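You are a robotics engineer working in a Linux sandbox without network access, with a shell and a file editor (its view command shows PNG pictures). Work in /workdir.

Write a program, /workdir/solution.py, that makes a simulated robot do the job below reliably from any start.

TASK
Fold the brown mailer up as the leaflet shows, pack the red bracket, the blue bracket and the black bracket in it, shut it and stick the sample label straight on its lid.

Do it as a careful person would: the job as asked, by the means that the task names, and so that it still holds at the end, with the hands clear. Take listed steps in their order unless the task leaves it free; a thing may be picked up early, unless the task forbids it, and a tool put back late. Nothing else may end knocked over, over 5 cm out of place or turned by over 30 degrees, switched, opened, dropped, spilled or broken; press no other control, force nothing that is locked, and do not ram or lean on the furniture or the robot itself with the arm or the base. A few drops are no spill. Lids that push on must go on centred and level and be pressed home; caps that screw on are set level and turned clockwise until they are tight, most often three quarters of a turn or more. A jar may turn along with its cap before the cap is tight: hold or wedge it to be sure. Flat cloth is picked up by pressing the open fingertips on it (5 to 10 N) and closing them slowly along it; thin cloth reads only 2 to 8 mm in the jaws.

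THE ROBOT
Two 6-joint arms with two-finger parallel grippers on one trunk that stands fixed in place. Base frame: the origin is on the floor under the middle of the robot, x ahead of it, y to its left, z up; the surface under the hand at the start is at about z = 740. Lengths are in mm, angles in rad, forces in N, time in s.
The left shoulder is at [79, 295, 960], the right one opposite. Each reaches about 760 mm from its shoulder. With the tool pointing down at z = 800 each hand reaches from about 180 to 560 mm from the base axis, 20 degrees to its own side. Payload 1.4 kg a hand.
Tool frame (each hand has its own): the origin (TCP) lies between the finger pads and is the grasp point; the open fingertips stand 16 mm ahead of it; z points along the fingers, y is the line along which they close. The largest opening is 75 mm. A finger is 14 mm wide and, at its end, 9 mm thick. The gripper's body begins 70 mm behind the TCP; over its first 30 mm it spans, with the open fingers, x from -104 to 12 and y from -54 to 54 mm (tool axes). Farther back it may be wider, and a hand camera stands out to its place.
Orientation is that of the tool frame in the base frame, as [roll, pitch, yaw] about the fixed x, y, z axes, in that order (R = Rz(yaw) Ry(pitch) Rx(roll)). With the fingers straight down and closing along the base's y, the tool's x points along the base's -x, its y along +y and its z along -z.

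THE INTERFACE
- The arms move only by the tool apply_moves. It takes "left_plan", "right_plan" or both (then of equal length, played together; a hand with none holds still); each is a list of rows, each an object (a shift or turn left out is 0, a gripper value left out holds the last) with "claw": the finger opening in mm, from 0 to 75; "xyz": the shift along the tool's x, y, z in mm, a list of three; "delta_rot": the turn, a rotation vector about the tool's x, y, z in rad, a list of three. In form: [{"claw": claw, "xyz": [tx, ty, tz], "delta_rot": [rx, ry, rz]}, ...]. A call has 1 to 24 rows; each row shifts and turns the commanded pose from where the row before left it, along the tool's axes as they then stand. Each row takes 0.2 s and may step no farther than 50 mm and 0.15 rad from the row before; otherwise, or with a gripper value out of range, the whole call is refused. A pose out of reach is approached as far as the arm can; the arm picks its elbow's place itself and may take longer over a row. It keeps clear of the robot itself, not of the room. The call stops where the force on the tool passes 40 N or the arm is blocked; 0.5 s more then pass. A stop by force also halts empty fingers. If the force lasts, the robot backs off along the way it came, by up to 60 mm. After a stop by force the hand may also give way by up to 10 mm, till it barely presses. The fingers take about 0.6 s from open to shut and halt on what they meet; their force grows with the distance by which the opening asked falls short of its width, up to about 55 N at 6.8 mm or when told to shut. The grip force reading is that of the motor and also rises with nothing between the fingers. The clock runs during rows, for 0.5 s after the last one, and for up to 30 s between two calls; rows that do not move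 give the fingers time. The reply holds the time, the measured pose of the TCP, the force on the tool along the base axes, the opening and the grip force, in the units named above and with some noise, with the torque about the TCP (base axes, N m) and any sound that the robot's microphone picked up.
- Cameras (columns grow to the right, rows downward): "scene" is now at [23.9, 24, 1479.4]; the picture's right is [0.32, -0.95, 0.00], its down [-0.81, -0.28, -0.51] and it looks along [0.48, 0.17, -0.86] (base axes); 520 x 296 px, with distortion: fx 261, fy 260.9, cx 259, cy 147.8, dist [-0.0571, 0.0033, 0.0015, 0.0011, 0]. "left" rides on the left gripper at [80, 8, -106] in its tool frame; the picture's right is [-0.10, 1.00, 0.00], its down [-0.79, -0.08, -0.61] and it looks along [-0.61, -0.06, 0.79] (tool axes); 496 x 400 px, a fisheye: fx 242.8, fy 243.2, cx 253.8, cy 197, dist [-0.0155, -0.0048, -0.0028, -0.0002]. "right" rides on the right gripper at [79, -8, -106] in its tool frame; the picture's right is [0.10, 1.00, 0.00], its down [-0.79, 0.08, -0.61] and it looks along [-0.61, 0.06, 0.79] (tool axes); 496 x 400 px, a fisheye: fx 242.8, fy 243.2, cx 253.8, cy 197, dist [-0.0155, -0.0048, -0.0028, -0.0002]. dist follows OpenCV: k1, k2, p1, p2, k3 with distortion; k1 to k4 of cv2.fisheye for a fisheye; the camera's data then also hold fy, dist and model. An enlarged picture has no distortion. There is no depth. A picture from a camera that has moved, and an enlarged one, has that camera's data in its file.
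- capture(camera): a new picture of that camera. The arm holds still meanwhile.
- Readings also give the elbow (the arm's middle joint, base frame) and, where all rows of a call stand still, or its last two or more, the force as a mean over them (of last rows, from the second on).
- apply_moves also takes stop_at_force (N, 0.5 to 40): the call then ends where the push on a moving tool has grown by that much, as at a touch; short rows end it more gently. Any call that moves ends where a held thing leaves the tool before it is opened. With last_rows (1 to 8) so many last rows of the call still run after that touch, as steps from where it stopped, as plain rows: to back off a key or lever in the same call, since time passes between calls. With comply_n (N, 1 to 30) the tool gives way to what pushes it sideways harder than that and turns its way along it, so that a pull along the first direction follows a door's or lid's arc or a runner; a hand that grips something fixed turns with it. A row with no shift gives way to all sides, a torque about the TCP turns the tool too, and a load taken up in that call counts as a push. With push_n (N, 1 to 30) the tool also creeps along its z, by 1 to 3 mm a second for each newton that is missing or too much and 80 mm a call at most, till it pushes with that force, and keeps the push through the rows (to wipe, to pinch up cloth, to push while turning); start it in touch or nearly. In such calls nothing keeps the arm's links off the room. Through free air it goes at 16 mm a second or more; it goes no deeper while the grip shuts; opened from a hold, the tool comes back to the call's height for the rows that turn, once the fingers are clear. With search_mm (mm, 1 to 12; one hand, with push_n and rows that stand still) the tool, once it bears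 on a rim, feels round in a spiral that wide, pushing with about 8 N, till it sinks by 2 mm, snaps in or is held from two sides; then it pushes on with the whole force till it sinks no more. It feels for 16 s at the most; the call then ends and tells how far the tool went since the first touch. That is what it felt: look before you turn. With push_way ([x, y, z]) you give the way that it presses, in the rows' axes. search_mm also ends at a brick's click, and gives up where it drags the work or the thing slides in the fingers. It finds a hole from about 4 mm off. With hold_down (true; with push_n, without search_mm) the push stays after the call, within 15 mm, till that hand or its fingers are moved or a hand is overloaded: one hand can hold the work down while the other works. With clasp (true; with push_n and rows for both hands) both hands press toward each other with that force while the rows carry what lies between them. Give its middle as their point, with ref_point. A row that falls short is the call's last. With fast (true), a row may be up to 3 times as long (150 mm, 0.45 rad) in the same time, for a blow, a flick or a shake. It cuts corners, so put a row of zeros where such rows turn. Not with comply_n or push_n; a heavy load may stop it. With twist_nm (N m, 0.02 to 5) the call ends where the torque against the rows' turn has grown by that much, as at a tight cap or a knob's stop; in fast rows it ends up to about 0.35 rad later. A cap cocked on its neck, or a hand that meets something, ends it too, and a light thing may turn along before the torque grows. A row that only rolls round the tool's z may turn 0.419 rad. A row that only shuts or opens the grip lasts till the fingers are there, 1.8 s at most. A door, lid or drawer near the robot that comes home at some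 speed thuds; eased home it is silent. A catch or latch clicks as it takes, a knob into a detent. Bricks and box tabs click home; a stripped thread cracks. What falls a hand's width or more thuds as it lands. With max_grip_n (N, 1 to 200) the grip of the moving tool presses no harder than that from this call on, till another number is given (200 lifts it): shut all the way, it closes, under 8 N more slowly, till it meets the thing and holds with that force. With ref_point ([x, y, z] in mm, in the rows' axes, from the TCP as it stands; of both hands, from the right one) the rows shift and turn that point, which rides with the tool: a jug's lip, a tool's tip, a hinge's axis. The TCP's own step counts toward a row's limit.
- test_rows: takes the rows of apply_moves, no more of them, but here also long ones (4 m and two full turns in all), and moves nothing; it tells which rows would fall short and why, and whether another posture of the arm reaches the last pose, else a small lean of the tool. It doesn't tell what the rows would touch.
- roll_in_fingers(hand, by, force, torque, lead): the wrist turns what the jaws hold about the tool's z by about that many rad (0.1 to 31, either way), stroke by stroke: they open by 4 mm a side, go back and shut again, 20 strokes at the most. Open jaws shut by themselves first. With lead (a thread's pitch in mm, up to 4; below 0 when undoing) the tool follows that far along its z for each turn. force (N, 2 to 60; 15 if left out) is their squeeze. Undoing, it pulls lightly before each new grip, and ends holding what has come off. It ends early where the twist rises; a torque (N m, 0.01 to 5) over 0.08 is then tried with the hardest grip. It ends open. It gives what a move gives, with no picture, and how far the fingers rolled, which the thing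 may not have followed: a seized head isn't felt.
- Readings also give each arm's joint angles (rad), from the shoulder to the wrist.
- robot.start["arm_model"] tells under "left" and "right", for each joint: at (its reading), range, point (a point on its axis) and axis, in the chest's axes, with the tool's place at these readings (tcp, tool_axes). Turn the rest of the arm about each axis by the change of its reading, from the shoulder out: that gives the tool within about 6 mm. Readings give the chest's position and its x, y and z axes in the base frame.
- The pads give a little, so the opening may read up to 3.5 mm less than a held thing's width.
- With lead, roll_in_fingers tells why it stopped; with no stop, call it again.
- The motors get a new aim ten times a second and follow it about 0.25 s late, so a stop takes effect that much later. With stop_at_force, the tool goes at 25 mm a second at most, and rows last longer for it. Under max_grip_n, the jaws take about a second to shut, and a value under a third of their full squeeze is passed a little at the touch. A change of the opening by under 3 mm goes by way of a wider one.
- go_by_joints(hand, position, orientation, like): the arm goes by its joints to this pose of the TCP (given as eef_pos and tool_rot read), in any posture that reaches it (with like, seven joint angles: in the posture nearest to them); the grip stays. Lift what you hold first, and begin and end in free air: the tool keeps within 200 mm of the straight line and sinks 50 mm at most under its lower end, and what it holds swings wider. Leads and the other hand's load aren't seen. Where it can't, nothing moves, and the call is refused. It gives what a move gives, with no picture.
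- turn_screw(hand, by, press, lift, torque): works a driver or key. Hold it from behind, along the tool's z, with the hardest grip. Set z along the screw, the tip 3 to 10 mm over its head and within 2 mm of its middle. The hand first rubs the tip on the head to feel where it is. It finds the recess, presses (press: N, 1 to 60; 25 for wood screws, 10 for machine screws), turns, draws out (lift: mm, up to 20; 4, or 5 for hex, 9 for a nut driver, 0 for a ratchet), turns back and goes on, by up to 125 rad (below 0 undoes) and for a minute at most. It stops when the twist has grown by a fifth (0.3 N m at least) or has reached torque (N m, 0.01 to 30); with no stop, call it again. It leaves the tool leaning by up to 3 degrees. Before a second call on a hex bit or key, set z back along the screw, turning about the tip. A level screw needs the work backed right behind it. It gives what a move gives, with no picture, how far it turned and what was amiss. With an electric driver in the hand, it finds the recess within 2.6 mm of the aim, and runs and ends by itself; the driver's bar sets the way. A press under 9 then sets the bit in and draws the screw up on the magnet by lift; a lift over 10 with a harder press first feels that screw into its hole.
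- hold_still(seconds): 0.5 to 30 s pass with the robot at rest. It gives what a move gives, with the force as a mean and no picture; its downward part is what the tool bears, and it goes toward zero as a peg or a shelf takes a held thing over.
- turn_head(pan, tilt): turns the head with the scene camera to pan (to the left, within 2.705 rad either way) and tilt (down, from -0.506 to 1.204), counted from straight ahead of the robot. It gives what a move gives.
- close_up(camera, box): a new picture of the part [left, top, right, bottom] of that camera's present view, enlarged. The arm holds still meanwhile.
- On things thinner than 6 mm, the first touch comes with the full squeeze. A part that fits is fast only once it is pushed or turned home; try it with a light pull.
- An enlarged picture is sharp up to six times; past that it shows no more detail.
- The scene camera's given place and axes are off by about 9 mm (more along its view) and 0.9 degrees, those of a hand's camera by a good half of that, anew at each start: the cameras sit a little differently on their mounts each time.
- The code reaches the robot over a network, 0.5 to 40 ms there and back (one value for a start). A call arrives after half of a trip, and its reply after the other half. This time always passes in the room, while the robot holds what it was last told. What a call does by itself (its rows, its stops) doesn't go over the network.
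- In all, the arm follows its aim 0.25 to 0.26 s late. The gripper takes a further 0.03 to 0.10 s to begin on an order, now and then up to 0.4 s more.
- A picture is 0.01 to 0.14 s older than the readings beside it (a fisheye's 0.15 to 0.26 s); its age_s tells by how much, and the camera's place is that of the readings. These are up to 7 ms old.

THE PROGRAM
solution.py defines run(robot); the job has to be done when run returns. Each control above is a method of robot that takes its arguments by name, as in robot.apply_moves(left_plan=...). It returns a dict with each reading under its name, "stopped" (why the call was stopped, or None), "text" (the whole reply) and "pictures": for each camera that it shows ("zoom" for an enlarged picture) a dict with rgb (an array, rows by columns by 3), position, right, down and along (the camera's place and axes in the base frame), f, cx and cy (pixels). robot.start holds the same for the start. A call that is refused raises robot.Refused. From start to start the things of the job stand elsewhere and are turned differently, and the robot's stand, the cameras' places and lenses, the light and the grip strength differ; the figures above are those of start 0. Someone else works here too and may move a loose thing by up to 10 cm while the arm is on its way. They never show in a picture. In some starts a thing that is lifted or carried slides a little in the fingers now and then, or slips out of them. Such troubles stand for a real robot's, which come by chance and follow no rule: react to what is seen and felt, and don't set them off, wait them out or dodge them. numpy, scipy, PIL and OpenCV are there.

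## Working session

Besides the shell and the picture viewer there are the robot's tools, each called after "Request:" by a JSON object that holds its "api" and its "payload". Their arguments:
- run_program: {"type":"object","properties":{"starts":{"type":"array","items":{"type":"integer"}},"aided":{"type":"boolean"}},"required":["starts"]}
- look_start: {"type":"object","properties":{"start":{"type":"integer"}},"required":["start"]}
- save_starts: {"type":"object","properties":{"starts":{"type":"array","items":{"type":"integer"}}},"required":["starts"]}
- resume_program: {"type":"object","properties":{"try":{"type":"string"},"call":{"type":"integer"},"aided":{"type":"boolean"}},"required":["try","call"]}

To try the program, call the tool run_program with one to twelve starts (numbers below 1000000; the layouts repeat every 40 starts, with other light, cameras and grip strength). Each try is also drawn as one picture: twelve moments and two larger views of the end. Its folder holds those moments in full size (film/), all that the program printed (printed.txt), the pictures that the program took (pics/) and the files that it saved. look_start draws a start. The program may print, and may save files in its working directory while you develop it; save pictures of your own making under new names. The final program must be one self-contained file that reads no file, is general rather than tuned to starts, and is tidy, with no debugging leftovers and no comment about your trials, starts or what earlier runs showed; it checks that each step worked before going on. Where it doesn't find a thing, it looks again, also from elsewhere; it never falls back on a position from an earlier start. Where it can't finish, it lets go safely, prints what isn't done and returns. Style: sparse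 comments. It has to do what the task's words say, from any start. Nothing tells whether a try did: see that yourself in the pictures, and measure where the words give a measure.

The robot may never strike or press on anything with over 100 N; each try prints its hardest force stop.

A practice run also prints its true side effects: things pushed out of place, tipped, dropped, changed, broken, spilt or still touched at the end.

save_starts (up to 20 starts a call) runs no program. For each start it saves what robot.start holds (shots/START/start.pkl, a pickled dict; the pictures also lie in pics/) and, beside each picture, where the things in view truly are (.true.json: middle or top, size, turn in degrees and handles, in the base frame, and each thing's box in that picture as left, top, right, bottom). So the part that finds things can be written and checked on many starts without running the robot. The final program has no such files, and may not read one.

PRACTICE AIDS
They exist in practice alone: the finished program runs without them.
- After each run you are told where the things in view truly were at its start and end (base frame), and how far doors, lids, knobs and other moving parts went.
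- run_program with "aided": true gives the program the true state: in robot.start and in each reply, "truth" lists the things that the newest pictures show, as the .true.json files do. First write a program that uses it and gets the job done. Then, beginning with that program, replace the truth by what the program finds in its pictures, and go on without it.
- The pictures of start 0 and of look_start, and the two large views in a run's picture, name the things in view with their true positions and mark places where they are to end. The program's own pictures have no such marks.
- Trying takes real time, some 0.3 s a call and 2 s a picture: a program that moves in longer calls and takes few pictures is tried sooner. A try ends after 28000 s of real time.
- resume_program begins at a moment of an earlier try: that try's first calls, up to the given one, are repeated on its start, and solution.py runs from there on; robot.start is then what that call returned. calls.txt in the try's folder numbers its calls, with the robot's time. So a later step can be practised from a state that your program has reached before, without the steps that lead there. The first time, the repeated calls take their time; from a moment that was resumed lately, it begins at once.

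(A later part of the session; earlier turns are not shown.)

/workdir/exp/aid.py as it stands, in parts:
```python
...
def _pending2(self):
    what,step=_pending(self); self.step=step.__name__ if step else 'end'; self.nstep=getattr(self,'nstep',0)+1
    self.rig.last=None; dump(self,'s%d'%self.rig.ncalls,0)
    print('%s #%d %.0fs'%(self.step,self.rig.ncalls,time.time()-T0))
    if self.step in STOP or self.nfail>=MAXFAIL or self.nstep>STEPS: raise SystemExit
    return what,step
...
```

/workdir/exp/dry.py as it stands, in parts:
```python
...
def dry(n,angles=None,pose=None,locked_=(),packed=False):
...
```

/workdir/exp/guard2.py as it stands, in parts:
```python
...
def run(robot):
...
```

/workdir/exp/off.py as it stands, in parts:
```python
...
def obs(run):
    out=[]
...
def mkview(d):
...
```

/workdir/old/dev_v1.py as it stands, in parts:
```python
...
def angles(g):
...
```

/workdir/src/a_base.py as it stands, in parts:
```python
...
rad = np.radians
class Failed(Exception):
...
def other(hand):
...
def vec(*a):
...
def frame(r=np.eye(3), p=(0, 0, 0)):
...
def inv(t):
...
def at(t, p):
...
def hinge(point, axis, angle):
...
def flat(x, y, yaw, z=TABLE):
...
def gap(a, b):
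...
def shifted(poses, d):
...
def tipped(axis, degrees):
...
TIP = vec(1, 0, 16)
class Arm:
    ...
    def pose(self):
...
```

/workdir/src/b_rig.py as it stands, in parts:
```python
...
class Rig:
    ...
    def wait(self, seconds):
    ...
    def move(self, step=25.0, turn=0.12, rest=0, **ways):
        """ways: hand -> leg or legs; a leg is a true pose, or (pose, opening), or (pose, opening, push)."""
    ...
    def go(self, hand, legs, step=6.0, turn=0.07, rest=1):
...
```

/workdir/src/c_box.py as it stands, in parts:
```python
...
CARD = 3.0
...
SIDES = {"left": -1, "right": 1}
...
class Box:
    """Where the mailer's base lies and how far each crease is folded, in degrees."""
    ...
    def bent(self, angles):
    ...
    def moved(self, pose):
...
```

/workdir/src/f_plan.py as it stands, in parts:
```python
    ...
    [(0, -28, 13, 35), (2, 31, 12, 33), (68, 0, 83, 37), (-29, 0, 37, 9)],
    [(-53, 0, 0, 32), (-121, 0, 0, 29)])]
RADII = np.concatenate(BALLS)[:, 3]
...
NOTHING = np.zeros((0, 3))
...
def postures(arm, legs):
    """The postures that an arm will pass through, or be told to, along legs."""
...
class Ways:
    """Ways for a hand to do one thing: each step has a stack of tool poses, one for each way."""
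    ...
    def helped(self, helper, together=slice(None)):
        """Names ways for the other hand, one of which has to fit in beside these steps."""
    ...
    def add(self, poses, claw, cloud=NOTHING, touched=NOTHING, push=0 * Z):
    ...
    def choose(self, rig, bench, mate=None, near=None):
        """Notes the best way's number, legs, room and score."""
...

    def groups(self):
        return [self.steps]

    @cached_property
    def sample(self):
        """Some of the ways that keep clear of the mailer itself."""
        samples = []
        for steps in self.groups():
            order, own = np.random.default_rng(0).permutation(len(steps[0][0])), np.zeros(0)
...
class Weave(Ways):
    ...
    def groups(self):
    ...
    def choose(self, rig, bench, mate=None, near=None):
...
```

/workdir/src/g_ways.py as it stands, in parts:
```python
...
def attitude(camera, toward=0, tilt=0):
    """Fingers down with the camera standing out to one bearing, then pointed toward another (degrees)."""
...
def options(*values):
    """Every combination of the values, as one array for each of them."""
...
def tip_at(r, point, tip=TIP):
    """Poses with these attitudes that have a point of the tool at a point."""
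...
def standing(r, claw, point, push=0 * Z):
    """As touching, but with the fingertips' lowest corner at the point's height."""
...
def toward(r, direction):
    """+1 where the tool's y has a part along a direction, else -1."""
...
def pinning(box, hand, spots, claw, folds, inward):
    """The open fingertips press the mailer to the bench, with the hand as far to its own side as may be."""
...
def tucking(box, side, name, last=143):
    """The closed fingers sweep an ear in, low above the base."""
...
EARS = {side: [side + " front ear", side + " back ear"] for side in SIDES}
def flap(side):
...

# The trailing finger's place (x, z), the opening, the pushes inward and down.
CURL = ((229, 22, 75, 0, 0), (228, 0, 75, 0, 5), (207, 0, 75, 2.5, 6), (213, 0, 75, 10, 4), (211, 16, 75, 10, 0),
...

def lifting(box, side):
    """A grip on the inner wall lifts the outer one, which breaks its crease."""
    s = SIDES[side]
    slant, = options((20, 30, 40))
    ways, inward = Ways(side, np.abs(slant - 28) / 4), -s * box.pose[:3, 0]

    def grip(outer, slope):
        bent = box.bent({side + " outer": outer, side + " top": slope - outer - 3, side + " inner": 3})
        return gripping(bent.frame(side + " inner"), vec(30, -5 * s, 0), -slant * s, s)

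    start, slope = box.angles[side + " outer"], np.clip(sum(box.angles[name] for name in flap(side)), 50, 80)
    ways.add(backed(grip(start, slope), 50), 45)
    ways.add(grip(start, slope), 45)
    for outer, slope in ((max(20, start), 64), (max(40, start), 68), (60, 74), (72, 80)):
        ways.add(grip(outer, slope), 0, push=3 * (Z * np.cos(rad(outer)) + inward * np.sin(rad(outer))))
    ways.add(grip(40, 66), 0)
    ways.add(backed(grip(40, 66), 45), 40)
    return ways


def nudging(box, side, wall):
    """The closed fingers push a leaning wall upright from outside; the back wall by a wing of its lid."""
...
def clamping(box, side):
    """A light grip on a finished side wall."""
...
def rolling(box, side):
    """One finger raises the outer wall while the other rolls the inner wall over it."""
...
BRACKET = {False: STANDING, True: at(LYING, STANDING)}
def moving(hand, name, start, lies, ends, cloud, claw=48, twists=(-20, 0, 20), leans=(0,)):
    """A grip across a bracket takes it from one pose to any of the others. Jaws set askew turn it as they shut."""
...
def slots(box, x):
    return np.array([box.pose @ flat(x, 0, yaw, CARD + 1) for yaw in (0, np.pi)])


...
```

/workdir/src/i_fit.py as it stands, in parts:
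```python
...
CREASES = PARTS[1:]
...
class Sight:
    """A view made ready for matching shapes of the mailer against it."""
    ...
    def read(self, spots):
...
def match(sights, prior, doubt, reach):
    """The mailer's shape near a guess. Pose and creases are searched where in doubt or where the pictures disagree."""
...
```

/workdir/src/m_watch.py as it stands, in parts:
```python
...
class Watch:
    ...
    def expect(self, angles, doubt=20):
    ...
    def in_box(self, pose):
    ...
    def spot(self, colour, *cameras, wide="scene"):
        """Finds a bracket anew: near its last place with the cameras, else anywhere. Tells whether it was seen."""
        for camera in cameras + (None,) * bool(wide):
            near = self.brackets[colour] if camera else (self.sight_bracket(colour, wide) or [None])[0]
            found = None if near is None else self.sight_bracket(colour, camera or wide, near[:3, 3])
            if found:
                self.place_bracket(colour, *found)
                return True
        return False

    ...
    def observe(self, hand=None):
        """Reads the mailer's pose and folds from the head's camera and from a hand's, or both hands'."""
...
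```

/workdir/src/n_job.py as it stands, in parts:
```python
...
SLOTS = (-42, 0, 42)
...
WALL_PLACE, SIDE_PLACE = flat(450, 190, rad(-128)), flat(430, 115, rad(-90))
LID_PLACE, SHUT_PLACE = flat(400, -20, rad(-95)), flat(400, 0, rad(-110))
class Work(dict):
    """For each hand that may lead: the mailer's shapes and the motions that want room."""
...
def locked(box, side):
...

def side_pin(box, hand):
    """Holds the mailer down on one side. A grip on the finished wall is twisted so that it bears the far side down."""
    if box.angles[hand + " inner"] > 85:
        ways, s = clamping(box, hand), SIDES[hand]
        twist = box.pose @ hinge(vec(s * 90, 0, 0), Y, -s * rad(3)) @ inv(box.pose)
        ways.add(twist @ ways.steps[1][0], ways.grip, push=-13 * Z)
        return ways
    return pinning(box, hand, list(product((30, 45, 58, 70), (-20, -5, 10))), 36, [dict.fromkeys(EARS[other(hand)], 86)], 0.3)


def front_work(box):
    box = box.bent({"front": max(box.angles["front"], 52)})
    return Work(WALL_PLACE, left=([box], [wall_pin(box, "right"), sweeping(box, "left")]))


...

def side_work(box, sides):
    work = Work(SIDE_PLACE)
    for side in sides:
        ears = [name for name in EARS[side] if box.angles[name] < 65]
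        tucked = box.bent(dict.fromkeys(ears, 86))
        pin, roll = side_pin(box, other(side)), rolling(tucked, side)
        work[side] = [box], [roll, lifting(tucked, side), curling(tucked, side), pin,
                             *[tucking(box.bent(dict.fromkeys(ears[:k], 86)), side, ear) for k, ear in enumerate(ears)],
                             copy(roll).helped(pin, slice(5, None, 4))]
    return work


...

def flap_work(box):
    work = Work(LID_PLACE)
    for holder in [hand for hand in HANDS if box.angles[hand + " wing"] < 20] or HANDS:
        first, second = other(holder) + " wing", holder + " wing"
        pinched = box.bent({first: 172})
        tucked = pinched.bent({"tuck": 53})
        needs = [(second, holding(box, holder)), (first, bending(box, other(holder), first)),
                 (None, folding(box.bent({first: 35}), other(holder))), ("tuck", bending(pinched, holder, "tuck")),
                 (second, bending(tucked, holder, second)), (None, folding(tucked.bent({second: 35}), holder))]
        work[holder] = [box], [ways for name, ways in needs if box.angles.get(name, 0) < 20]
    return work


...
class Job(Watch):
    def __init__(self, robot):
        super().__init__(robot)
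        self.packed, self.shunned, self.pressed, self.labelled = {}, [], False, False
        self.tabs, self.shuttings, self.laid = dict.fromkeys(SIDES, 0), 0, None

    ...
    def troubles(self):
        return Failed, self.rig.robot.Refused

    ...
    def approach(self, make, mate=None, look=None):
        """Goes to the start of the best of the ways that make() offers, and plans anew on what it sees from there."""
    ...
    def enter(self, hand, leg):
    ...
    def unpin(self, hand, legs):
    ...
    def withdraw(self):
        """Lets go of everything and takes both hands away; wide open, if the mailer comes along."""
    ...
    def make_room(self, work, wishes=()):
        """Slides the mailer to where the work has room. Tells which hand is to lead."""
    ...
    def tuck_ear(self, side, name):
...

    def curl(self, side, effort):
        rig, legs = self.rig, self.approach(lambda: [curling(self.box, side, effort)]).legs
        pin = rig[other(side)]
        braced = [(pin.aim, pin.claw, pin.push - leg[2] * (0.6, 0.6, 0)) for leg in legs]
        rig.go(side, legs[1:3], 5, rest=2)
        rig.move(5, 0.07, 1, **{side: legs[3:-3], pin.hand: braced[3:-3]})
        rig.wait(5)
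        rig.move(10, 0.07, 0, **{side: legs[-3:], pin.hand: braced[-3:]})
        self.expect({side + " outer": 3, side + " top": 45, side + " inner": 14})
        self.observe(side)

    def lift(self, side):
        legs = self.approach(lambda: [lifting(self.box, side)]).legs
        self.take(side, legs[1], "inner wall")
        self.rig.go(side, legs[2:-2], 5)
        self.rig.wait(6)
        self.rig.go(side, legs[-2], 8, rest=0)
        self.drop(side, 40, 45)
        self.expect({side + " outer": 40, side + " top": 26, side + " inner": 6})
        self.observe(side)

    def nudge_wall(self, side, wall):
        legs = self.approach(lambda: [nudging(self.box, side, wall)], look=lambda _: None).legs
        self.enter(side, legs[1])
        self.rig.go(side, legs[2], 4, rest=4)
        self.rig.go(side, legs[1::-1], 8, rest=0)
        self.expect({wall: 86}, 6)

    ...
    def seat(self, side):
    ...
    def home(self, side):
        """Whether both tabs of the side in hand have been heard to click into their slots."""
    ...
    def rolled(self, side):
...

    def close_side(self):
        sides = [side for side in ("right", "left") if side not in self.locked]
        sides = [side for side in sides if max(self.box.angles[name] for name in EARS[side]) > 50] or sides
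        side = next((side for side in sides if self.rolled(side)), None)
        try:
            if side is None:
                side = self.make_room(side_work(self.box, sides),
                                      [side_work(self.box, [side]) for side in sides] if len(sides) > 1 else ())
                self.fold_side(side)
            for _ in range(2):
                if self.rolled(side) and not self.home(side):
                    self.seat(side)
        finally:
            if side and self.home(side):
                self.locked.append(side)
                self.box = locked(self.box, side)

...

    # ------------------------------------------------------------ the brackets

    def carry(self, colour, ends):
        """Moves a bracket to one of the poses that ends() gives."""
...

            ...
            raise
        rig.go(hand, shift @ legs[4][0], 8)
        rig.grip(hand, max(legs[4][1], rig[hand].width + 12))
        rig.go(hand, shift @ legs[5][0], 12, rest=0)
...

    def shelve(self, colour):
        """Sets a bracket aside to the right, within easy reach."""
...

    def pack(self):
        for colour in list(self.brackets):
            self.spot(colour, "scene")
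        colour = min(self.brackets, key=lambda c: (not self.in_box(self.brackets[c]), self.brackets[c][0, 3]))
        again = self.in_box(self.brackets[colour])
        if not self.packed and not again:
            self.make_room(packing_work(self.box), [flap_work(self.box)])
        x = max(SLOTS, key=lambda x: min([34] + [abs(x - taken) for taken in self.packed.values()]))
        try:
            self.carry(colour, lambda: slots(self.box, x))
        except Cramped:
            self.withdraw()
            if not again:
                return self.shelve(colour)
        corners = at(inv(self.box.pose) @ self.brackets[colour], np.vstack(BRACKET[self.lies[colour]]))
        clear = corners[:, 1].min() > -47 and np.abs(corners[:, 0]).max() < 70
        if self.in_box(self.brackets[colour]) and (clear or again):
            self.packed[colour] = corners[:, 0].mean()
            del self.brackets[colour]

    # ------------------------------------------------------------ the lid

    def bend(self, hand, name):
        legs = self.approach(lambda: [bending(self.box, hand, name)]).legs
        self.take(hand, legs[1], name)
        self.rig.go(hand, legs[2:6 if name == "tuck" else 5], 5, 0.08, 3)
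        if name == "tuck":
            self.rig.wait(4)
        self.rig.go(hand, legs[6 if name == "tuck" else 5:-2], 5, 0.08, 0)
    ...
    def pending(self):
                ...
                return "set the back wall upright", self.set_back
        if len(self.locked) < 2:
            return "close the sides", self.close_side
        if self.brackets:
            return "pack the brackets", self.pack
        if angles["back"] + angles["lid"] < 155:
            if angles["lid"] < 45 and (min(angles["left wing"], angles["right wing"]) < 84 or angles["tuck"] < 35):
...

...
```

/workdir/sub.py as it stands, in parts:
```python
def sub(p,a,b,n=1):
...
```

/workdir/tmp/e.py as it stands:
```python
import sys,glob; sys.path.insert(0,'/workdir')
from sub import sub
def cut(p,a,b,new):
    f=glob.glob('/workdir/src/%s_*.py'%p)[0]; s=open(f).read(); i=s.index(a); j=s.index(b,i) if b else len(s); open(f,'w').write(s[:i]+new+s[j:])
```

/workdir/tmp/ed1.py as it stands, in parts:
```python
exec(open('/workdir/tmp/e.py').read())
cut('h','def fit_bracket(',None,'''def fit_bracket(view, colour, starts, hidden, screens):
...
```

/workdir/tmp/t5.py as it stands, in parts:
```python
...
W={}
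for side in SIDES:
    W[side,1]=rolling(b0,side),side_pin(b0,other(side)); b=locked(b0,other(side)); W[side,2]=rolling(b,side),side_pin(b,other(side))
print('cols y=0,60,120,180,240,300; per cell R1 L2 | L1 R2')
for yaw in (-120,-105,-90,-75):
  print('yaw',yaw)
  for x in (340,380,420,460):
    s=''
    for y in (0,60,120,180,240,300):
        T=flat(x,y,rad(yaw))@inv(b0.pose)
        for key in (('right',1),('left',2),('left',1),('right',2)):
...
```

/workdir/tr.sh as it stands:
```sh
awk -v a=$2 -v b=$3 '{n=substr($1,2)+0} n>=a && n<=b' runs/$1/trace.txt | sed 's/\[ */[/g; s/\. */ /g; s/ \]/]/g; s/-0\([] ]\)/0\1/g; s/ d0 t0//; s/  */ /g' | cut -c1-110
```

View /workdir/tmp/m.png

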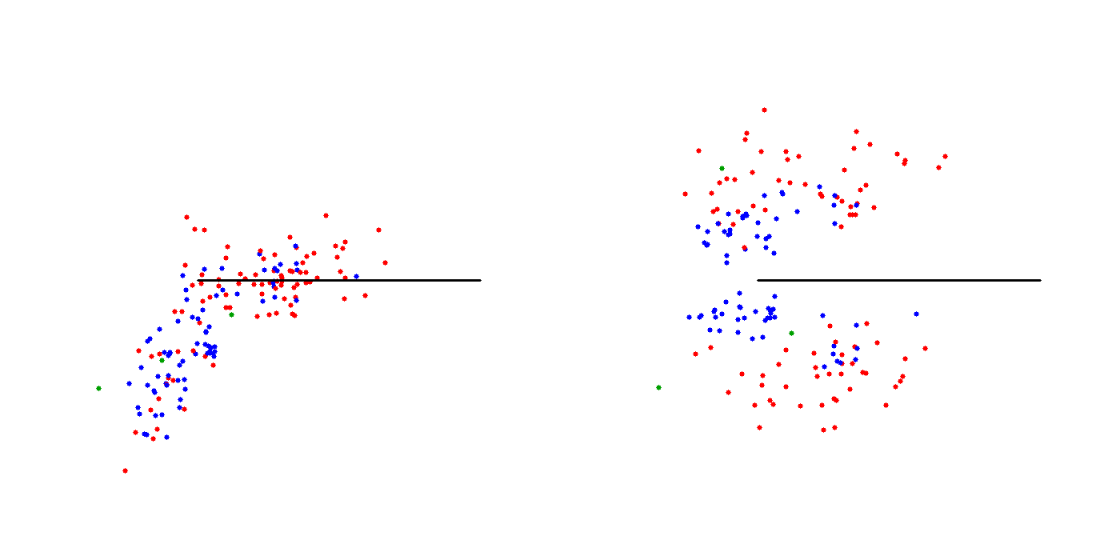

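```bash
cd /workdir; cat > tmp/ed2.py <<'E'
exec(open('/workdir/tmp/e.py').read())
sub('f','[(-53, 0, 0, 32), (-121, 0, 0, 29)])]','[(-53, 0, 0, 32), (-121, 0, 0, 29), (-178, 0, 8, 54), (-250, 0, 0, 42)])]')
cut('g',"# The trailing finger's place (x, z), the opening, the pushes inward and down.","def lifting(",'''# The trailing finger's place (x, z), the opening, the push inward, and whether it bears down.
CURL = ((228, 22, 75, 0, 0), (226, -1, 75, 0, 0), (225, 0, 75, 0, 1), (208, 0, 75, 4.5, 1), (212, 0, 75, 10, 1),
        (211, 16, 75, 10, 0), (205, 31, 75, 9, 0), (194, 44, 66, 7, 0), (178, 52, 50, 4, 0), (160, 54, 32, 2, 0),
        (142, 48, 26, 1.5, 0), (175, 52, 55, 0, 0), (197, 54, 72, 0, 0), (200, 100, 72, 0, 0))


def curling(box, side, weight=4):
    """One finger's pad walks the side flap's end up and in, which breaks its upper creases."""
    s = SIDES[side]
    lean, = options((15, 24, 33))
    ways, r = Ways(side, lean / 6), tipped(X, lean) @ tipped(Y, s * 5) @ attitude(-90)
    inward, rest = -s * box.pose[:3, 0], box.raised(flap(side))
    for x, z, claw, force, down in CURL:
        ways.add(box.pose @ tip_at(r, vec(s * x, -3, z), vec(8, toward(r[0], s * X) * claw / 2, 16)), claw,
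                 rest if x > 170 else NOTHING, push=inward * force - Z * down * weight)
    return ways


def unfurling(box, side):
    """The closed fingers get under a side flap that has curled in too far, and sweep it open."""
    s = SIDES[side]
    lean, = options((15, 24, 33))
    ways, r = Ways(side, lean / 6), tipped(X, lean) @ tipped(Y, s * 5) @ attitude(-90)
    for x, z, out, down in ((58, 110, 0, 0), (58, 56, 0, 0), (104, 52, 1, 0), (150, 38, 3, 2), (175, 26, 3, 5),
                            (190, 14, 2, 6), (200, 40, 0, 0), (225, 60, 0, 0), (225, 110, 0, 0)):
        ways.add(box.pose @ standing(r, 0, vec(s * x, -3, z)), 0, box.raised(flap(side) + EARS[side]),
                 push=s * box.pose[:3, 0] * out - Z * down)
    return ways


''')
sub('g','box.pose @ flat(x, 0, yaw, CARD + 1)','box.pose @ flat(x, 6, yaw, CARD + 1)')
cut('n','def side_pin(','def front_work(','''def base_pin(box, hand):
    xs = (15, 30, 45) if box.angles[hand + " outer"] > 60 else (30, 45, 58, 70)
    return pinning(box, hand, list(product(xs, (-20, -5, 10))), 36, [dict.fromkeys(EARS[other(hand)], 86)], 0.3)


def side_pin(box, hand):
    """Holds the mailer down on one side. A grip on the finished wall is twisted so that it bears the far side down."""
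    if box.angles[hand + " inner"] < 85:
        return base_pin(box, hand)
    ways, s = clamping(box, hand), SIDES[hand]
    twist = box.pose @ hinge(vec(s * 90, 0, 0), Y, -s * rad(3)) @ inv(box.pose)
    ways.add(twist @ ways.steps[1][0], ways.grip, push=-13 * Z)
    return ways


''')
cut('n','def side_work(','def flap_work(','''def side_works(box, side):
    """The stretches that close a side: the ears, raising the flap, and rolling it over."""
    ears = [name for name in EARS[side] if box.angles[name] < 62]
    tucked, holder = box.bent(dict.fromkeys(ears, 86)), other(side)
    pin, base, roll, curl = side_pin(box, holder), base_pin(box, holder), rolling(tucked, side), curling(tucked, side)
    stretches = ([pin, *[tucking(box.bent(dict.fromkeys(ears[:k], 86)), side, ear) for k, ear in enumerate(ears)]],
                 [curl, lifting(tucked, side), base, copy(curl).helped(base, slice(4, 11, 3))],
                 [roll, pin, copy(roll).helped(pin, slice(5, None, 4))])
    return [Work(SIDE_PLACE, **{side: ([box], needs)}) for needs in stretches]


def packing_work(box):
    """The mailer must also leave the fingers room at the brackets beside it and under its lid."""
    ways = [moving("right", "", slots(box, x)[0], False, slots(box, x), box.raised(), twists=[0]) for x in SLOTS[::2]]
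    return Work(LID_PLACE, right=([box] + [box.moved(box.pose @ frame(p=vec(x, -20, -30))) for x in (-20, 20)], ways))


''')
cut('n','    def curl(self','    def lift(self','''    def tuck_ears(self, side):
        work, *later = side_works(self.box, side)
        self.make_room(work, later)
        pinned = self.pin(lambda: side_pin(self.box, other(side)), self.postures(rolling(self.box, side)))
        for name in EARS[side] * 2:
            if self.box.angles[name] < 62:
                self.tuck_ear(side, name)
        self.unpin(other(side), pinned)

    def braced(self, hand, legs, step, rest):
        """Legs against whose push the other hand, which pins the mailer, leans."""
        pin = self.rig[other(hand)]
        leaning = [(pin.aim, pin.claw, pin.push * Z - leg[2] * (0.85, 0.85, 0)) for leg in legs]
        self.rig.move(step, 0.07, rest, **{hand: legs, pin.hand: leaning})

    def curl(self, side, weight):
        legs, arm = self.approach(lambda: [curling(self.box, side, weight)]).legs, self.rig[side]
        self.enter(side, legs[1])
        self.rig.go(side, legs[2])
        for leg in legs[3:6]:
            self.braced(side, [leg], 5, 2)
            if (at(arm.pose, TIP) - at(leg[0], TIP)) @ self.box.pose[:3, 0] * SIDES[side] < -17:
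                self.braced(side, [(pose, arm.claw, 0 * Z) for pose in (arm.pose, shifted(arm.pose, Z * 70))], 10, 0)
                self.expect({side + " top": 0, side + " inner": 0})
                break
        else:
            self.braced(side, legs[6:-3], 5, 1)
            self.rig.wait(5)
            self.braced(side, legs[-3:], 10, 0)
            self.expect({side + " outer": 3, side + " top": 40, side + " inner": 12})
        self.observe(side)

    def unfurl(self, side):
        legs = self.approach(lambda: [unfurling(self.box, side)]).legs
        self.enter(side, legs[1])
        self.braced(side, legs[2:6], 5, 1)
        self.rig.wait(6)
        self.braced(side, legs[6:], 8, 0)
        self.expect({side + " outer": 10, side + " top": 20, side + " inner": 30}, 30)
        self.observe(side)

''')
sub('n','''    def nudge_wall(self''','''    def furled(self, side):
        return sum(self.box.angles[name] for name in flap(side)[1:]) > 88 and not self.rolled(side)

    def raise_flap(self, side):
        _, work, later = side_works(self.box, side)
        self.make_room(work, [later])
        pin = partial(base_pin, hand=other(side))
        mate = np.r_[self.postures(curling(self.box, side).helped(pin(self.box))), self.postures(lifting(self.box, side))]
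        pinned = self.pin(lambda: pin(self.box), mate)
        if self.furled(side):
            self.unfurl(side)
        for weight in (4, 6, 3, 8, None):
            if sum(self.box.angles[name] for name in flap(side)) > 36:
                break
            if not weight:
                raise Failed("a side flap stays flat")
            self.curl(side, weight)
        for least in (22, 33):
            if self.box.angles[side + " outer"] < least and not self.furled(side):
                self.lift(side)
        self.unpin(other(side), pinned)

    def nudge_wall(self''')
cut('n','    def close_side(self','    # ------------------------------------------------------------ the brackets','''    def close_side(self, side):
        self.make_room(side_works(self.box, side)[2])
        pin = partial(side_pin, hand=other(side))
        pinned = self.pin(lambda: pin(self.box), self.postures(rolling(self.box, side).helped(pin(self.box))))
        for wall in ("front", "back") * (not self.locked):
            if self.box.angles[wall] < 85 and self.choose([nudging(self.box, side, wall)]).room > -3:
                self.nudge_wall(side, wall)
        try:
            self.roll(side)
            self.unpin(other(side), pinned)
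            for _ in range(2):
                if self.rolled(side) and not self.home(side):
                    self.seat(side)
        finally:
            if self.home(side):
                self.locked.append(side)
                self.box = locked(self.box, side)

''')
sub('n','''        if len(self.locked) < 2:
            return "close the sides", self.close_side
''','''        for side in SIDES:
            if side not in self.locked:
                raised = angles[side + " outer"] > 20
                if min(angles[name] for name in EARS[side]) < (45 if raised else 58) and not self.rolled(side):
                    return "tuck the %s ears in" % side, partial(self.tuck_ears, side)
                if not raised or self.furled(side):
                    return "raise the %s flap" % side, partial(self.raise_flap, side)
                return "roll the %s wall over" % side, partial(self.close_side, side)
''')
sub('n','''        rig.go(hand, shift @ legs[4][0], 8)
''','''        self.enter(hand, shifted(shift @ legs[4][0], Z * 8))
        rig.go(hand, shift @ legs[4][0], 4)
''')
cut('n','    def pack(self):','    # ------------------------------------------------------------ the lid','''    def pack(self):
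        for colour in list(self.brackets):
            self.spot(colour, "scene")
        colour = min(self.brackets, key=lambda c: (not self.in_box(self.brackets[c]), self.brackets[c][0, 3]))
        if self.in_box(self.brackets[colour]):
            return self.stow(colour)
        if not self.packed:
            self.make_room(packing_work(self.box), [flap_work(self.box)])
        try:
            self.carry(colour, self.free_slots)
        except Cramped:
            self.withdraw()
            self.shelve(colour)

    def free_slots(self):
        return slots(self.box, max(SLOTS, key=lambda x: min([34] + [abs(x - taken) for taken in self.packed.values()])))

    def stow(self, colour):
        """A bracket in the mailer counts as packed once it is clear of where the flaps will go, or has been set anew."""
        corners = at(inv(self.box.pose) @ self.brackets[colour], np.vstack(BRACKET[self.lies[colour]]))
        if (corners[:, 1].min() < -48 or np.abs(corners[:, 0]).max() > 72) and self.resets.count(colour) < 2:
            self.resets.append(colour)
            self.carry(colour, self.free_slots)
        else:
            self.packed[colour] = corners[:, 0].mean()
            del self.brackets[colour]

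''')
sub('n','''self.tabs, self.shuttings, self.laid = dict.fromkeys(SIDES, 0), 0, None''','''self.tabs, self.resets, self.shuttings, self.laid = dict.fromkeys(SIDES, 0), [], 0, None''')
sub('m','''            if found:
                self.place_bracket''','''            if found and (camera in (None, "scene") or gap(found[0], near)[0] < 12):
                self.place_bracket''')
E
python3 tmp/ed2.py; sed -n '/def spot(/,/return False/p' src/m_watch.py; cat tmp/t2.py | head -30
```

```text
    def spot(self, colour, *cameras, wide="scene"):
        """Finds a bracket anew: near its last place with the cameras, else anywhere. Tells whether it was seen."""
        for camera in cameras + (None,) * bool(wide):
            near = self.brackets[colour] if camera else (self.sight_bracket(colour, wide) or [None])[0]
            found = None if near is None else self.sight_bracket(colour, camera or wide, near[:3, 3])
            if found and (camera in (None, "scene") or gap(found[0], near)[0] < 12):
                self.place_bracket(colour, *found)
                return True
        return False
exec(open('/workdir/exp/off.py').read())
import sys
def mkjob(n,brackets=False):
    rig,b,box,B,lab=layout(n,brackets); j=Job.__new__(Job); j.rig,j.bench,j.box,j.label=rig,b,box,lab; j.brackets=B if brackets else {}; j.doubt={}
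    j.packed, j.locked, j.shunned, j.labelled = {}, [], [], False; j.pressed=False; j.shuttings=0; j.laid=None; j.lies=dict.fromkeys(BRACKETS,False); j.tabs=dict.fromkeys(SIDES,0)
    for h in HANDS:
        a=rig[h]; a.q=a.solve(home_pose(a)); a.command=a.fk(a.q); a.forget()
    return j
if __name__=='__main__':
  for n in map(int,sys.argv[1:]):
    j=mkjob(n); t=time.time(); s='%2d e%d '%(n,j.bench.front); R=lambda w,p: j.rate(j.bench,[w],p[None],-12)[0]
    j.box=j.box.bent({'front':25}); f,bk=front_work(j.box),back_work(j.box); p=j.find_place([f],[bk]); s+='F%s %.0f %.0f'%(pz(p),R(f,p),R(bk,p))
    j.box=Box(p,{'front':52}); w=sweeping(j.box,'left'); m=j.postures(w); pin=j.choose([wall_pin(j.box,'right')],m); w2=j.choose([sweeping(j.box,'left')],j.postures(pin) if 0 else balls(j.rig['right'],np.r_[[pin.legs[1][0]],told(j.rig['right'],pin.legs[1][0][None],-18*Z[None])[0]]))
    s+=' [%.0f %.0f]'%(pin.room,w2.room)
    j.box=Box(p,{'front':84}); bk=back_work(j.box); p=j.find_place([bk]); s+=' B%s %.0f'%(pz(p),R(bk,p))
    j.box=Box(p,{'front':84,'back':84}); ws=[side_work(j.box,[x]) for x in SIDES]; p=j.find_place([side_work(j.box,list(SIDES))],ws); s+=' S%s %.0f %.0f'%(pz(p),R(ws[0],p),R(ws[1],p))
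    print(s,'%.0fs'%(time.time()-t),flush=True)
```

```bash
cd /workdir; cat > tmp/ed3.py <<'E'
exec(open('/workdir/tmp/e.py').read())
cut('n','    def pack(self):','    def free_slots(','''    def pack(self, colour):
        for name in list(self.brackets):
            self.spot(name, "scene")
        if not self.in_box(self.brackets[colour]):
            if not self.packed:
                self.make_room(packing_work(self.box), [flap_work(self.box)])
            try:
                self.carry(colour, self.free_slots)
            except Cramped:
                self.withdraw()
                self.shelve(colour)
        if self.in_box(self.brackets[colour]):
            self.stow(colour)

''')
sub('n','''            return "pack the brackets", self.pack
''','''            colour = min(self.brackets, key=lambda c: (not self.in_box(self.brackets[c]), self.brackets[c][0, 3]))
            return "pack the %s bracket" % colour, partial(self.pack, colour)
''')
sub('n','''        return Failed, self.rig.robot.Refused''','''        return Failed, self.rig.robot.Refused, ValueError, IndexError''')
E
python3 tmp/ed3.py
sed -i "s/self.step=step.__name__ if step else 'end'/self.step=(getattr(step,'func',step).__name__ if step else 'end')/; s/print('%s #%d %.0fs'%(self.step,/print('%s #%d %.0fs'%(self.step+''.join(' '+a[:3] for a in getattr(step,'args',())),/" exp/aid.py
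cat >> exp/aid.py <<'E'
Job.troubles=property(lambda self:(Failed,self.rig.robot.Refused))
E
sed -i "s/j.shuttings=0;/j.shuttings=0; j.resets=[];/" tmp/t2.py
cat >> exp/dry.py <<'E'
E
sed -i "s/^def dry(n,angles/Job.troubles=property(lambda self:(Failed,Refused))\ndef dry(n,angles/" exp/dry.py
(OMP_NUM_THREADS=1 timeout 500 python3 exp/dry.py 4 > tmp/d4.txt 2>&1 &  OMP_NUM_THREADS=1 timeout 500 python3 exp/dry.py 19 > tmp/d19.txt 2>&1; wait); cat > tmp/dd.sh <<'E'
for f in "$@"; do echo "== $f"; awk '/^   [a-z_]*\//{ if ($4+0<6) printf "%s ", $1":"$2":"$4; next} {printf "\n%s; ", $0}' $f | tr -s ' ' | sed ':a;N;$!ba;s/\n place/ place/g' | cut -c1-220; echo; done
E
bash tmp/dd.sh tmp/d4.txt tmp/d19.txt
```

```text
== tmp/d4.txt

raise the front wall (465 251 -92); 
raise the front wall (465 251 -92); 
raise the front wall (465 251 -92);  place (440 230 -140) 18 ['-16'] 2s; 
set the front wall upright (440 230 -140);  place (440 230 -140) 18 [] 0s; 
set the back wall upright (440 230 -140);  place (420 330 -120) 14 [] 6s; 
tuck the left ears in (420 330 -120);  place (460 180 -80) 20 ['20', '18'] 15s; tuck_ears/tuck_ear:left:4 
raise the left flap (460 180 -80);  place (460 180 -80) 20 ['18'] 2s; 
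roll the left wall over (460 180 -80);  place (460 180 -80) 18 [] 1s; 
tuck the right ears in (460 180 -80);  place (420 205 -100) 15 ['1', '-4'] 15s; tuck_ears/tuck_ear:right:4 tuck_ears/tuck_ear:right:-2 
raise the right flap (420 205 -100);  place (380 205 -70) 13 ['14'] 13s; 
roll the right wall over (380 205 -70);  place (380 205 -70) 14 [] 1s; 
pack the red bracket (380 205 -70);  place (400 105 -90) 19 ['-15'] 3s; pack/carry:left:2 
pack the blue bracket (400 105 -90); pack/carry:left:2 
pack the black bracket (400 105 -90); 
fold the wings and the tuck (400 105 -90);  place (440 -20 -90) 11 [] 6s;  place (400 5 -120) 13 ['27'] 3s; 
shut the lid (400 5 -120); work/shut:right:5 
press the lid home (396 7 -120); 
lay the label on the lid (396 7 -120); 
press the label on (396 7 -120); 
None (396 7 -120); 

== tmp/d19.txt

raise the front wall (438 272 53); 
raise the front wall (438 272 53); 
raise the front wall (438 272 53); 
raise the front wall (438 272 53); 
raise the front wall (438 272 53); 
raise the front wall (438 272 53);  place (360 305 -130) 15 ['-14'] 26s; 
set the front wall upright (395 285 -15);  place (380 330 -130) 13 [] 15s; 
set the back wall upright (380 330 -130);  place (380 330 -110) 1 [] 8s; set_back/take_ear:right:1 
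tuck the left ears in (380 330 -110);  place (400 155 -100) 28 ['28', '13'] 12s; tuck_ears/tuck_ear:left:4 
raise the left flap (400 155 -100);  place (400 155 -100) 27 ['13'] 1s; 
roll the left wall over (400 155 -100);  place (400 155 -100) 13 [] 1s; 
tuck the right ears in (400 155 -100);  place (420 130 -140) 14 ['-16', '-99'] 8s; tuck_ears/pin:left:-6 
While trying to tuck the right ears in: the right hand has no free way; 
tuck the right ears in (420 130 -140);  place (420 230 -120) 17 ['-15', '-99'] 5s; tuck_ears/pin:left:4 tuck_ears/tuck_ear:right:3 tuck_ears/tuck_ear:right:2 
raise the right flap (420 230 -120);  place (460 180 -110) 12 ['2'] 10s; 
roll the right wall over (460 180 -110);  place (400 205 -100) 6 [] 5s; close_side/pin:left:-1 close_side/roll:right:-2 
pack the black bracket (400 205 -100);  place (380 55 -100) 18 ['-99'] 2s; pack/carry:left:2 
pack the red bracket (380 55 -100); 
pack the blue bracket (380 55 -100); pack/carry:right:5 
fold the wings and the tuck (380 55 -100);  place (400 80 -80) 6 [] 7s;  place (400 130 -70) 17 ['-1'] 6s; 
shut the lid (400 130 -70); 
press the lid home (395 128 -70); 
lay the label on the lid (395 128 -70); work/lay_label:right:-2 
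press the label on (395 128 -70); 
None (395 128 -70); 
```

```bash
cd /workdir; cat > tmp/ed4.py <<'E'
exec(open('/workdir/tmp/e.py').read())
sub('f','''    def groups(self):
        return [[step] for step in self.steps]
''','''    def groups(self):
        return [[step] for step in self.steps]

    def part(self, k):
        ways = Ways(self.hand, self.cost)
        ways.add(*self.steps[k])
        return ways
''')
sub('n','''    stretches = ([pin, *[tucking(box.bent(dict.fromkeys(ears[:k], 86)), side, ear) for k, ear in enumerate(ears)]],
''','''    tucks = [tucking(box.bent(dict.fromkeys(ears[:k], 86)), side, ear) for k, ear in enumerate(ears)]
    stretches = ([pin, *tucks, *[ways.part(-1).helped(pin) for ways in tucks]],
''')
sub('n','''        pinned = self.pin(lambda: side_pin(self.box, other(side)), self.postures(rolling(self.box, side)))
''','''        pin = side_pin(self.box, other(side))
        mate = [self.postures(tucking(self.box, side, name).part(k).helped(pin)) for name in EARS[side] for k in (0, -1)]
        pinned = self.pin(lambda: side_pin(self.box, other(side)), np.concatenate(mate))
''')
E
python3 tmp/ed4.py; cat > tmp/a1.py <<'E'
exec(open('/workdir/exp/off.py').read())
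O=[o for o in obs('131_start49') if o['kind']=='box']; print(len(O),sum(len(o['views']) for o in O)); t=time.time()
import cProfile,pstats
def f():
  for o in O[::8]:
    b=Box(*o['prior'][:2]); d={n:o['prior'][2].get(n,3) for n in CREASES}
    match([Sight(mkview(v),b) for v in o['views'][:3]],b,d,3)
cProfile.run('f()','tmp/prof'); print((time.time()-t)/len(O[::8])); pstats.Stats('tmp/prof').sort_stats('tottime').print_stats(8)
E
(OMP_NUM_THREADS=1 timeout 500 python3 exp/dry.py 19 > tmp/d19.txt 2>&1 & OMP_NUM_THREADS=1 python3 tmp/a1.py | cut -c1-150 | grep -v '^$'; wait); bash tmp/dd.sh tmp/d19.txt | sed -n 10,20p; grep -E "^(lift_front|set_|close_side|pack|fold|shut|press|lay|smooth)" runs/131_start49/log.txt | tr '\n' ';'; tail -1 runs/131_start49/calls.txt; awk '{print $4}' runs/131_start49/calls.txt | sort | uniq -c; head -12 src/a_base.py
```

```text
84 200
0.7110533497550271
Tue Dec 22 03:09:36 2026    tmp/prof
         270742 function calls (269876 primitive calls) in 7.811 seconds
   Ordered by: internal time
   List reduced from 209 to 8 due to restriction <8>
   ncalls  tottime  percall  cumtime  percall filename:lineno(function)
      131    1.938    0.015    5.487    0.042 <string>:84(rims)
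     2340    0.952    0.000    0.952    0.000 {method 'reduce' of 'numpy.ufunc' objects}
      131    0.874    0.007    1.208    0.009 <string>:38(in_sight)
      131    0.706    0.005    0.706    0.005 {remap}
    34544    0.383    0.000    0.383    0.000 {fillPoly}
     1816    0.275    0.000    0.285    0.000 <string>:76(at)
       27    0.182    0.007    0.182    0.007 {imdecode}
set the back wall upright (380 330 -130);  place (380 330 -110) 1 [] 6s; set_back/take_ear:right:1 
tuck the left ears in (380 330 -110);  place (400 155 -100) 15 ['28', '13'] 8s; tuck_ears/tuck_ear:left:4 
raise the left flap (400 155 -100);  place (400 155 -100) 27 ['13'] 1s; 
roll the left wall over (400 155 -100);  place (400 155 -100) 13 [] 1s; 
tuck the right ears in (400 155 -100);  place (420 130 -140) 14 ['-16', '-99'] 9s; 
While trying to tuck the right ears in: the right hand has no free way; 
tuck the right ears in (420 130 -140);  place (420 230 -120) 17 ['-15', '-99'] 7s; tuck_ears/tuck_ear:right:3 tuck_ears/tuck_ear:right:2 
raise the right flap (420 230 -120);  place (460 180 -110) 12 ['2'] 9s; 
roll the right wall over (460 180 -110);  place (400 205 -100) 6 [] 5s; close_side/pin:left:-1 close_side/roll:right:-2 
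pack the black bracket (400 205 -100);  place (380 55 -100) 18 ['-99'] 1s; pack/carry:left:2 
pack the red bracket (380 55 -100); 
lift_front #80 147s;lift_front #100 181s;lift_front #125 219s;lift_front #146 264s;set_front #167 307s;set_back #194 362s;close_side #229 438s;close_side #340 765s;close_side #435 1049s;pack #536 1360s;pack #575 1422s;pack #600 1467s;fold_flaps #624 1509s;shut #697 1736s;press_lid #722 1803s;lay_label #734 1832s;smooth_label #760 1907s;784 1471.8 s capture
    483 apply_moves
    151 capture
    108 close_up
      2 go_by_joints
     39 hold_still
      1 turn_head
import re
from contextlib import contextmanager, suppress
from copy import copy
from functools import cached_property, partial
from itertools import product

import cv2
import numpy as np
from scipy.ndimage import map_coordinates
from scipy.optimize import least_squares
from scipy.spatial import ConvexHull
from scipy.spatial.transform import Rotation
```

```bash
cd /workdir; cat > tmp/dry2.py <<'E'
exec(open('/workdir/exp/dry.py').read().split("if __name__")[0])
for n in map(int,sys.argv[1:]):
    j=dry(n); pe=j.pending; cnt=[0]; print('LAYOUT',n,j.bench.front,pz(j.label),{c:pz(p) for c,p in j.brackets.items()})
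    j.box=j.box.bent({'front':25})
    def pending():
        w,s=pe(); cnt[0]+=1
        return (None,None) if 'ears' in w or cnt[0]>7 else (w,s)
    j.pending=pending; j.work()
E
(OMP_NUM_THREADS=1 timeout 500 python3 tmp/dry2.py 1 25 11 22 > tmp/d4.txt 2>&1 &  OMP_NUM_THREADS=1 timeout 500 python3 tmp/dry2.py 23 39 20 31 > tmp/d19.txt 2>&1; wait); bash tmp/dd.sh tmp/d4.txt tmp/d19.txt
```

```text
== tmp/d4.txt

Traceback (most recent call last):; 
 File "/workdir/tmp/dry2.py", line 1, in <module>; 
 exec(open('/workdir/exp/dry.py').read().split("if __name__")[0]); 
 File "<string>", line 2; 
 exec(open('/workdir/tmp/t2.py').read().split("; 
SyntaxError: unterminated string literal (detected at line 2); 

== tmp/d19.txt

Traceback (most recent call last):; 
 File "/workdir/tmp/dry2.py", line 1, in <module>; 
 exec(open('/workdir/exp/dry.py').read().split("if __name__")[0]); 
 File "<string>", line 2; 
 exec(open('/workdir/tmp/t2.py').read().split("; 
SyntaxError: unterminated string literal (detected at line 2); 
```

```bash
cd /workdir; sed -i "1s/.*/exec(open('\/workdir\/exp\/dry.py').read().rsplit('if __name__',1)[0])/" tmp/dry2.py; (OMP_NUM_THREADS=1 timeout 500 python3 tmp/dry2.py 1 25 11 22 > tmp/d4.txt 2>&1 &  OMP_NUM_THREADS=1 timeout 500 python3 tmp/dry2.py 23 39 20 31 > tmp/d19.txt 2>&1; wait); bash tmp/dd.sh tmp/d4.txt tmp/d19.txt
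```

```text
== tmp/d4.txt

LAYOUT 1 190.0 (534 54 -100) {'red': '(275 -84 -68)', 'blue': '(436 -114 73)', 'black': '(452 89 -61)'}; 
raise the front wall (345 305 -87); 
raise the front wall (345 305 -87); 
raise the front wall (345 305 -87); 
raise the front wall (345 305 -87); 
raise the front wall (345 305 -87); 
raise the front wall (345 305 -87); 
raise the front wall (345 305 -87); 
raise the front wall (345 305 -87); 
LAYOUT 25 195.0 (476 -219 -85) {'red': '(384 -105 125)', 'blue': '(498 -57 -138)', 'black': '(283 -175 -177)'}; 
raise the front wall (445 152 -15);  place (320 180 -110) 16 ['-99'] 1s; 
set the front wall upright (375 156 -57);  place (320 180 -110) 16 [] 1s; work/set_front:left:1 
set the back wall upright (320 180 -110);  place (340 205 -110) -9 [] 2s; 
While trying to set the back wall upright: the right hand has no room; 
set the back wall upright (340 205 -110);  place (340 280 -110) -10 [] 2s; make_room/haul:left:4 set_back/take_ear:left:5 
While trying to set the back wall upright: the right hand has no room; 
set the back wall upright (340 280 -110);  place (320 305 -100) -17 [] 2s; make_room/haul:left:-2 set_back/take_ear:left:-6 
While trying to set the back wall upright: the right hand has no room; 
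set the back wall upright (320 305 -100);  place (340 230 -110) -20 [] 2s; make_room/haul:left:-2 
While trying to set the back wall upright: the right hand has no room; 
set the back wall upright (340 230 -110);  place (400 205 -140) -13 [] 2s; 
While trying to set the back wall upright: the right hand has no room; 
set the back wall upright (400 205 -140); 
LAYOUT 11 200.0 (509 -153 -70) {'red': '(396 -100 -151)', 'blue': '(406 -191 70)', 'black': '(306 -162 86)'}; 
raise the front wall (323 171 -112); 
raise the front wall (323 171 -112); 
raise the front wall (323 171 -112); 
raise the front wall (323 171 -112); 
raise the front wall (323 171 -112); 
raise the front wall (323 171 -112); 
raise the front wall (323 171 -112); 
raise the front wall (323 171 -112); 
LAYOUT 22 235.0 (561 -126 -76) {'red': '(341 -170 -79)', 'blue': '(429 -232 -17)', 'black': '(323 -75 -169)'}; 
raise the front wall (376 210 -119);  place (400 205 -140) 21 ['-13'] 2s; lift_front/haul:left:4 
set the front wall upright (400 205 -140);  place (400 205 -140) 20 [] 0s; 
set the back wall upright (400 205 -140);  place (360 280 -110) 0 [] 2s; set_back/take_ear:right:0 
tuck the left ears in (360 280 -110); 

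== tmp/d19.txt

LAYOUT 23 200.0 (437 -170 -75) {'red': '(356 -220 70)', 'blue': '(327 -299 84)', 'black': '(304 -122 -16)'}; 
raise the front wall (315 187 -85); 
raise the front wall (315 187 -85); 
raise the front wall (315 187 -85); 
raise the front wall (315 187 -85); 
raise the front wall (315 187 -85); 
raise the front wall (315 187 -85); 
raise the front wall (315 187 -85); 
raise the front wall (315 187 -85); 
LAYOUT 39 200.0 (441 -147 -70) {'red': '(350 -98 -72)', 'blue': '(530 -329 -54)', 'black': '(242 -257 156)'}; 
raise the front wall (395 105 -8); 
raise the front wall (395 105 -8);  place (320 205 -110) 19 ['-26'] 10s; 
set the front wall upright (355 160 -48);  place (380 205 -140) 13 [] 1s; work/set_front:left:2 
set the back wall upright (380 205 -140);  place (380 205 -140) -15 [] 1s; 
While trying to set the back wall upright: the right hand has no room; 
set the back wall upright (380 205 -140);  place (320 230 -100) -13 [] 2s; set_back/take_ear:left:-5 
While trying to set the back wall upright: the right hand has no room; 
set the back wall upright (320 230 -100);  place (320 230 -100) -25 [] 1s; set_back/take_ear:left:-5 
While trying to set the back wall upright: the right hand has no room; 
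set the back wall upright (320 230 -100);  place (360 255 -120) -14 [] 2s; make_room/haul:right:4 set_back/take_ear:left:3 
While trying to set the back wall upright: the right hand has no room; 
set the back wall upright (360 255 -120); 
LAYOUT 20 205.0 (480 -89 -117) {'red': '(484 105 168)', 'blue': '(257 -154 -65)', 'black': '(351 -36 24)'}; 
raise the front wall (326 261 -81); 
raise the front wall (326 261 -81); 
raise the front wall (326 261 -81); 
raise the front wall (326 261 -81); 
raise the front wall (326 261 -81); 
raise the front wall (326 261 -81); 
raise the front wall (326 261 -81); 
raise the front wall (326 261 -81); 
LAYOUT 31 225.0 (439 -268 -82) {'red': '(339 -274 93)', 'blue': '(324 -80 -126)', 'black': '(515 -137 -88)'}; 
raise the front wall (462 99 10);  place (400 180 -140) 18 ['-99'] 1s; 
set the front wall upright (401 114 -53);  place (400 180 -140) 14 [] 1s; 
set the back wall upright (400 180 -140);  place (360 205 -110) 0 [] 4s; set_back/take_ear:right:0 
tuck the left ears in (360 205 -110); 
```

```bash
cd /workdir; for n in 46 59 49 44 78 42 56 52 40 47 76; do python3 lg.py 131:$n | grep -E "^(==|lift_front|WTT raise)" | sed 's/lift_front #[0-9]* [0-9]*s/|/; s/#[0-9]* //g; s/ERR[^;]*;//g' | tr -d '\n' | cut -c1-330; echo; done; bash tr.sh 131_start49 125 146; cat exp/body.py | head -30
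```

```text
== 131:46 |; front=4|; front=16|; lfe=3; front=28 lfe=-0|; place (420 230 -120) 18 ['17'] 2s; lo=96;  (446 212 -119) d31 front=45 lo=1

== 131:59 |; front=6 lw=-3|; (416 285 52) d17 front=13|; (405 296 51) d16 front=22|; (395 305 51) d14|; place (380 330 -130) 14 ['-25'] 13s; (388 303 19) d5 front=50

== 131:49 |; front=5|; front=20|; place (460 255 -140) 18 ['3'] 3s; front=23; (484 234 -131) d35 front=36|; place (480 255 -140) 14 ['8'] 2s; (473 261 -140) d9 front=43; lo=3

== 131:44 |; front=5|; front=18|; place (400 205 -130) 13 ['-16'] 3s; (416 188 -131) d23 front=48

== 131:78 |; front=4|; (418 87 -58) d6 front=14|; front=16|; front=19|; place (420 205 -140) 26 ['-16'] 3s; (434 183 -139) d26 front=49

== 131:42 |; front=5|; front=17|; lfe=3; front=27|; place (400 255 -160) 15 ['-99'] 62s; (396 259 -161) d6 front=47 lbe=3; rbe=-3

== 131:56 |; front=4|; lfe=4; front=8|; front=20|; place (480 255 -140) 18 ['19'] 2s; front=49 lo=3

== 131:52 ||; front=4|; (519 93 10) d9 front=10|; [158] (left hand): 40NWTT raise front wall: (left hand): 40N; withdraw #159|; li=3|; rt=-3; (513 117 6) d16 front=22|; place (420 205 -120) 17 ['14'] 2s; ri=3; (468 141 -30) d15 front=48

== 131:40 |; front=4|; front=10|; lfe=3; front=14||; front=29|; place (400 255 -130) 15 ['-26'] 3s; (396 266 -130) d12 front=47

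== 131:47 |; front=5|; (501 146 -21) d11 front=17|; (503 149 -21) d4 front=31|; place (420 230 -130) 16 ['-16'] 5s; (468 243 -118) d29 front=45

== 131:76 |; front=5|; front=12|; (462 272 -72) d4 front=28|; place (440 230 -110) 13 ['-24'] 6s; (459 225 -106) d22 front=45

#130 m l [48 -106 25] err [-1 0 -1] [0 0 0] w30 3/30 g0 F0 
#131 m l [48 -86 17] err [2 -1 1] [0 0 -1] w30 3/30 g0 F4 
#132 m l [47 -84 21] err [2 10 12] [3 0 1] w8 0/8 g15 F4 
#133 g l [47 -84 21] err [2 10 12] [3 0 1] w8 0/0 g14 F4 
#134 m l [52 -51 48] err [0 6 5] [1 0 0] w7 5/0 g10 F3 
#135 m l [-12 -89 49] err [5 9 5] [2 -2 1] w7 5/0 g11 F2 
#136 w l [47 -48 49] err [-5 9 5] [2 1 1] w7 5/0 g11 F2 
#137 m l [47 -48 49] err [-5 9 5] [2 1 1] w7 5/0 g11 F2 
#138 g l [49 -51 47] err [-3 6 4] [2 1 0] w29 6/30 g0 F2 
#139 m l [62 -55 89] err [-1 2 2] [0 0 0] w29 6/30 g0 F2 
import pickle
def run(robot):
    rig=Rig(robot); rig.jump('left',frame(attitude(180,0,22),(200,480,1050))); arm=rig['right']; rig.jump('right',home_pose(arm))
    rng=np.random.default_rng(1); q0=arm.ik(arm.command); out=[]
    R=attitudes(range(0,360,15),range(0,360,15),(0,15,30,45,60))
    while len(out)<420:
        p=tip_at(R[rng.integers(len(R))],vec(rng.uniform(220,430),rng.uniform(-330,260),rng.uniform(750,900)))
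        q=arm.ik(p)
        if arm.margin(q)<0.03 or q[2]>2.6: continue
        b=balls(arm,p); el=at(arm.links(q)[1],arm.points[2])
        if min((trunk_gap(b)-RADII).min(),el[0]-150 if el[1]>-200 else 99)>25: continue
        s=np.r_[0.2,0.35,0.5,0.6,np.linspace(0.66,1,20)]; Q=q0+(q-q0)*s[:,None]; here=arm.command; plan=[]
        for x in Q:
            T=arm.fk(x); d=inv(here)@T; here=T; plan.append({'xyz':d[:3,3].tolist(),'delta_rot':rotvec(d[:3,:3]).tolist()})
        try: out.append((Q,robot.test_rows(right_plan=plan)['text']))
        except robot.Refused as e: out.append((Q,'refused '+str(e)))
    pickle.dump(out,open('body.pkl','wb'))
```

Request:
{"api": "look_start", "payload": {"start": 23}}

```text
clock: 0.0
left_eef_pos: [321.7, 96.9, 955.4]
left_tool_rot: [3.138, 0.009, -3.14]
left_wrist_force: [0.7, 0.2, -0.5]
left_ft_torque: [-0.02, -0.03, 0.01]
left_width: 75.1
left_grip_force: 0.1
left_joint angles: [0.59, 0.363, 0.0, 1.491, 1.283, 1.578, 0.592]
left_elbow: [154.8, 237.5, 1207.7]
right_eef_pos: [324.7, -224.4, 1000.3]
right_tool_rot: [3.135, 0.002, 3.14]
right_wrist_force: [0.1, 0.4, 0.5]
right_ft_torque: [0.06, 0.0, -0.01]
right_width: 75.2
right_grip_force: 0.1
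right_joint angles: [0.237, 0.175, 0.0, 1.555, 1.408, 1.564, 0.237]
right_elbow: [123.2, -286.0, 1219.7]
chest position: [0.1, -0.0, 959.9]
chest axes: [[1.0, -0.0004, 0.0], [0.0004, 1.0, 0.0], [0.0, 0.0, 1.0]]
head pan, tilt: [-0.171, 1.133]
pictures: runs/133_start23/pics/000_scene.png, runs/133_start23/pics/000_right.png, runs/133_start23/pics/000_left.png
```

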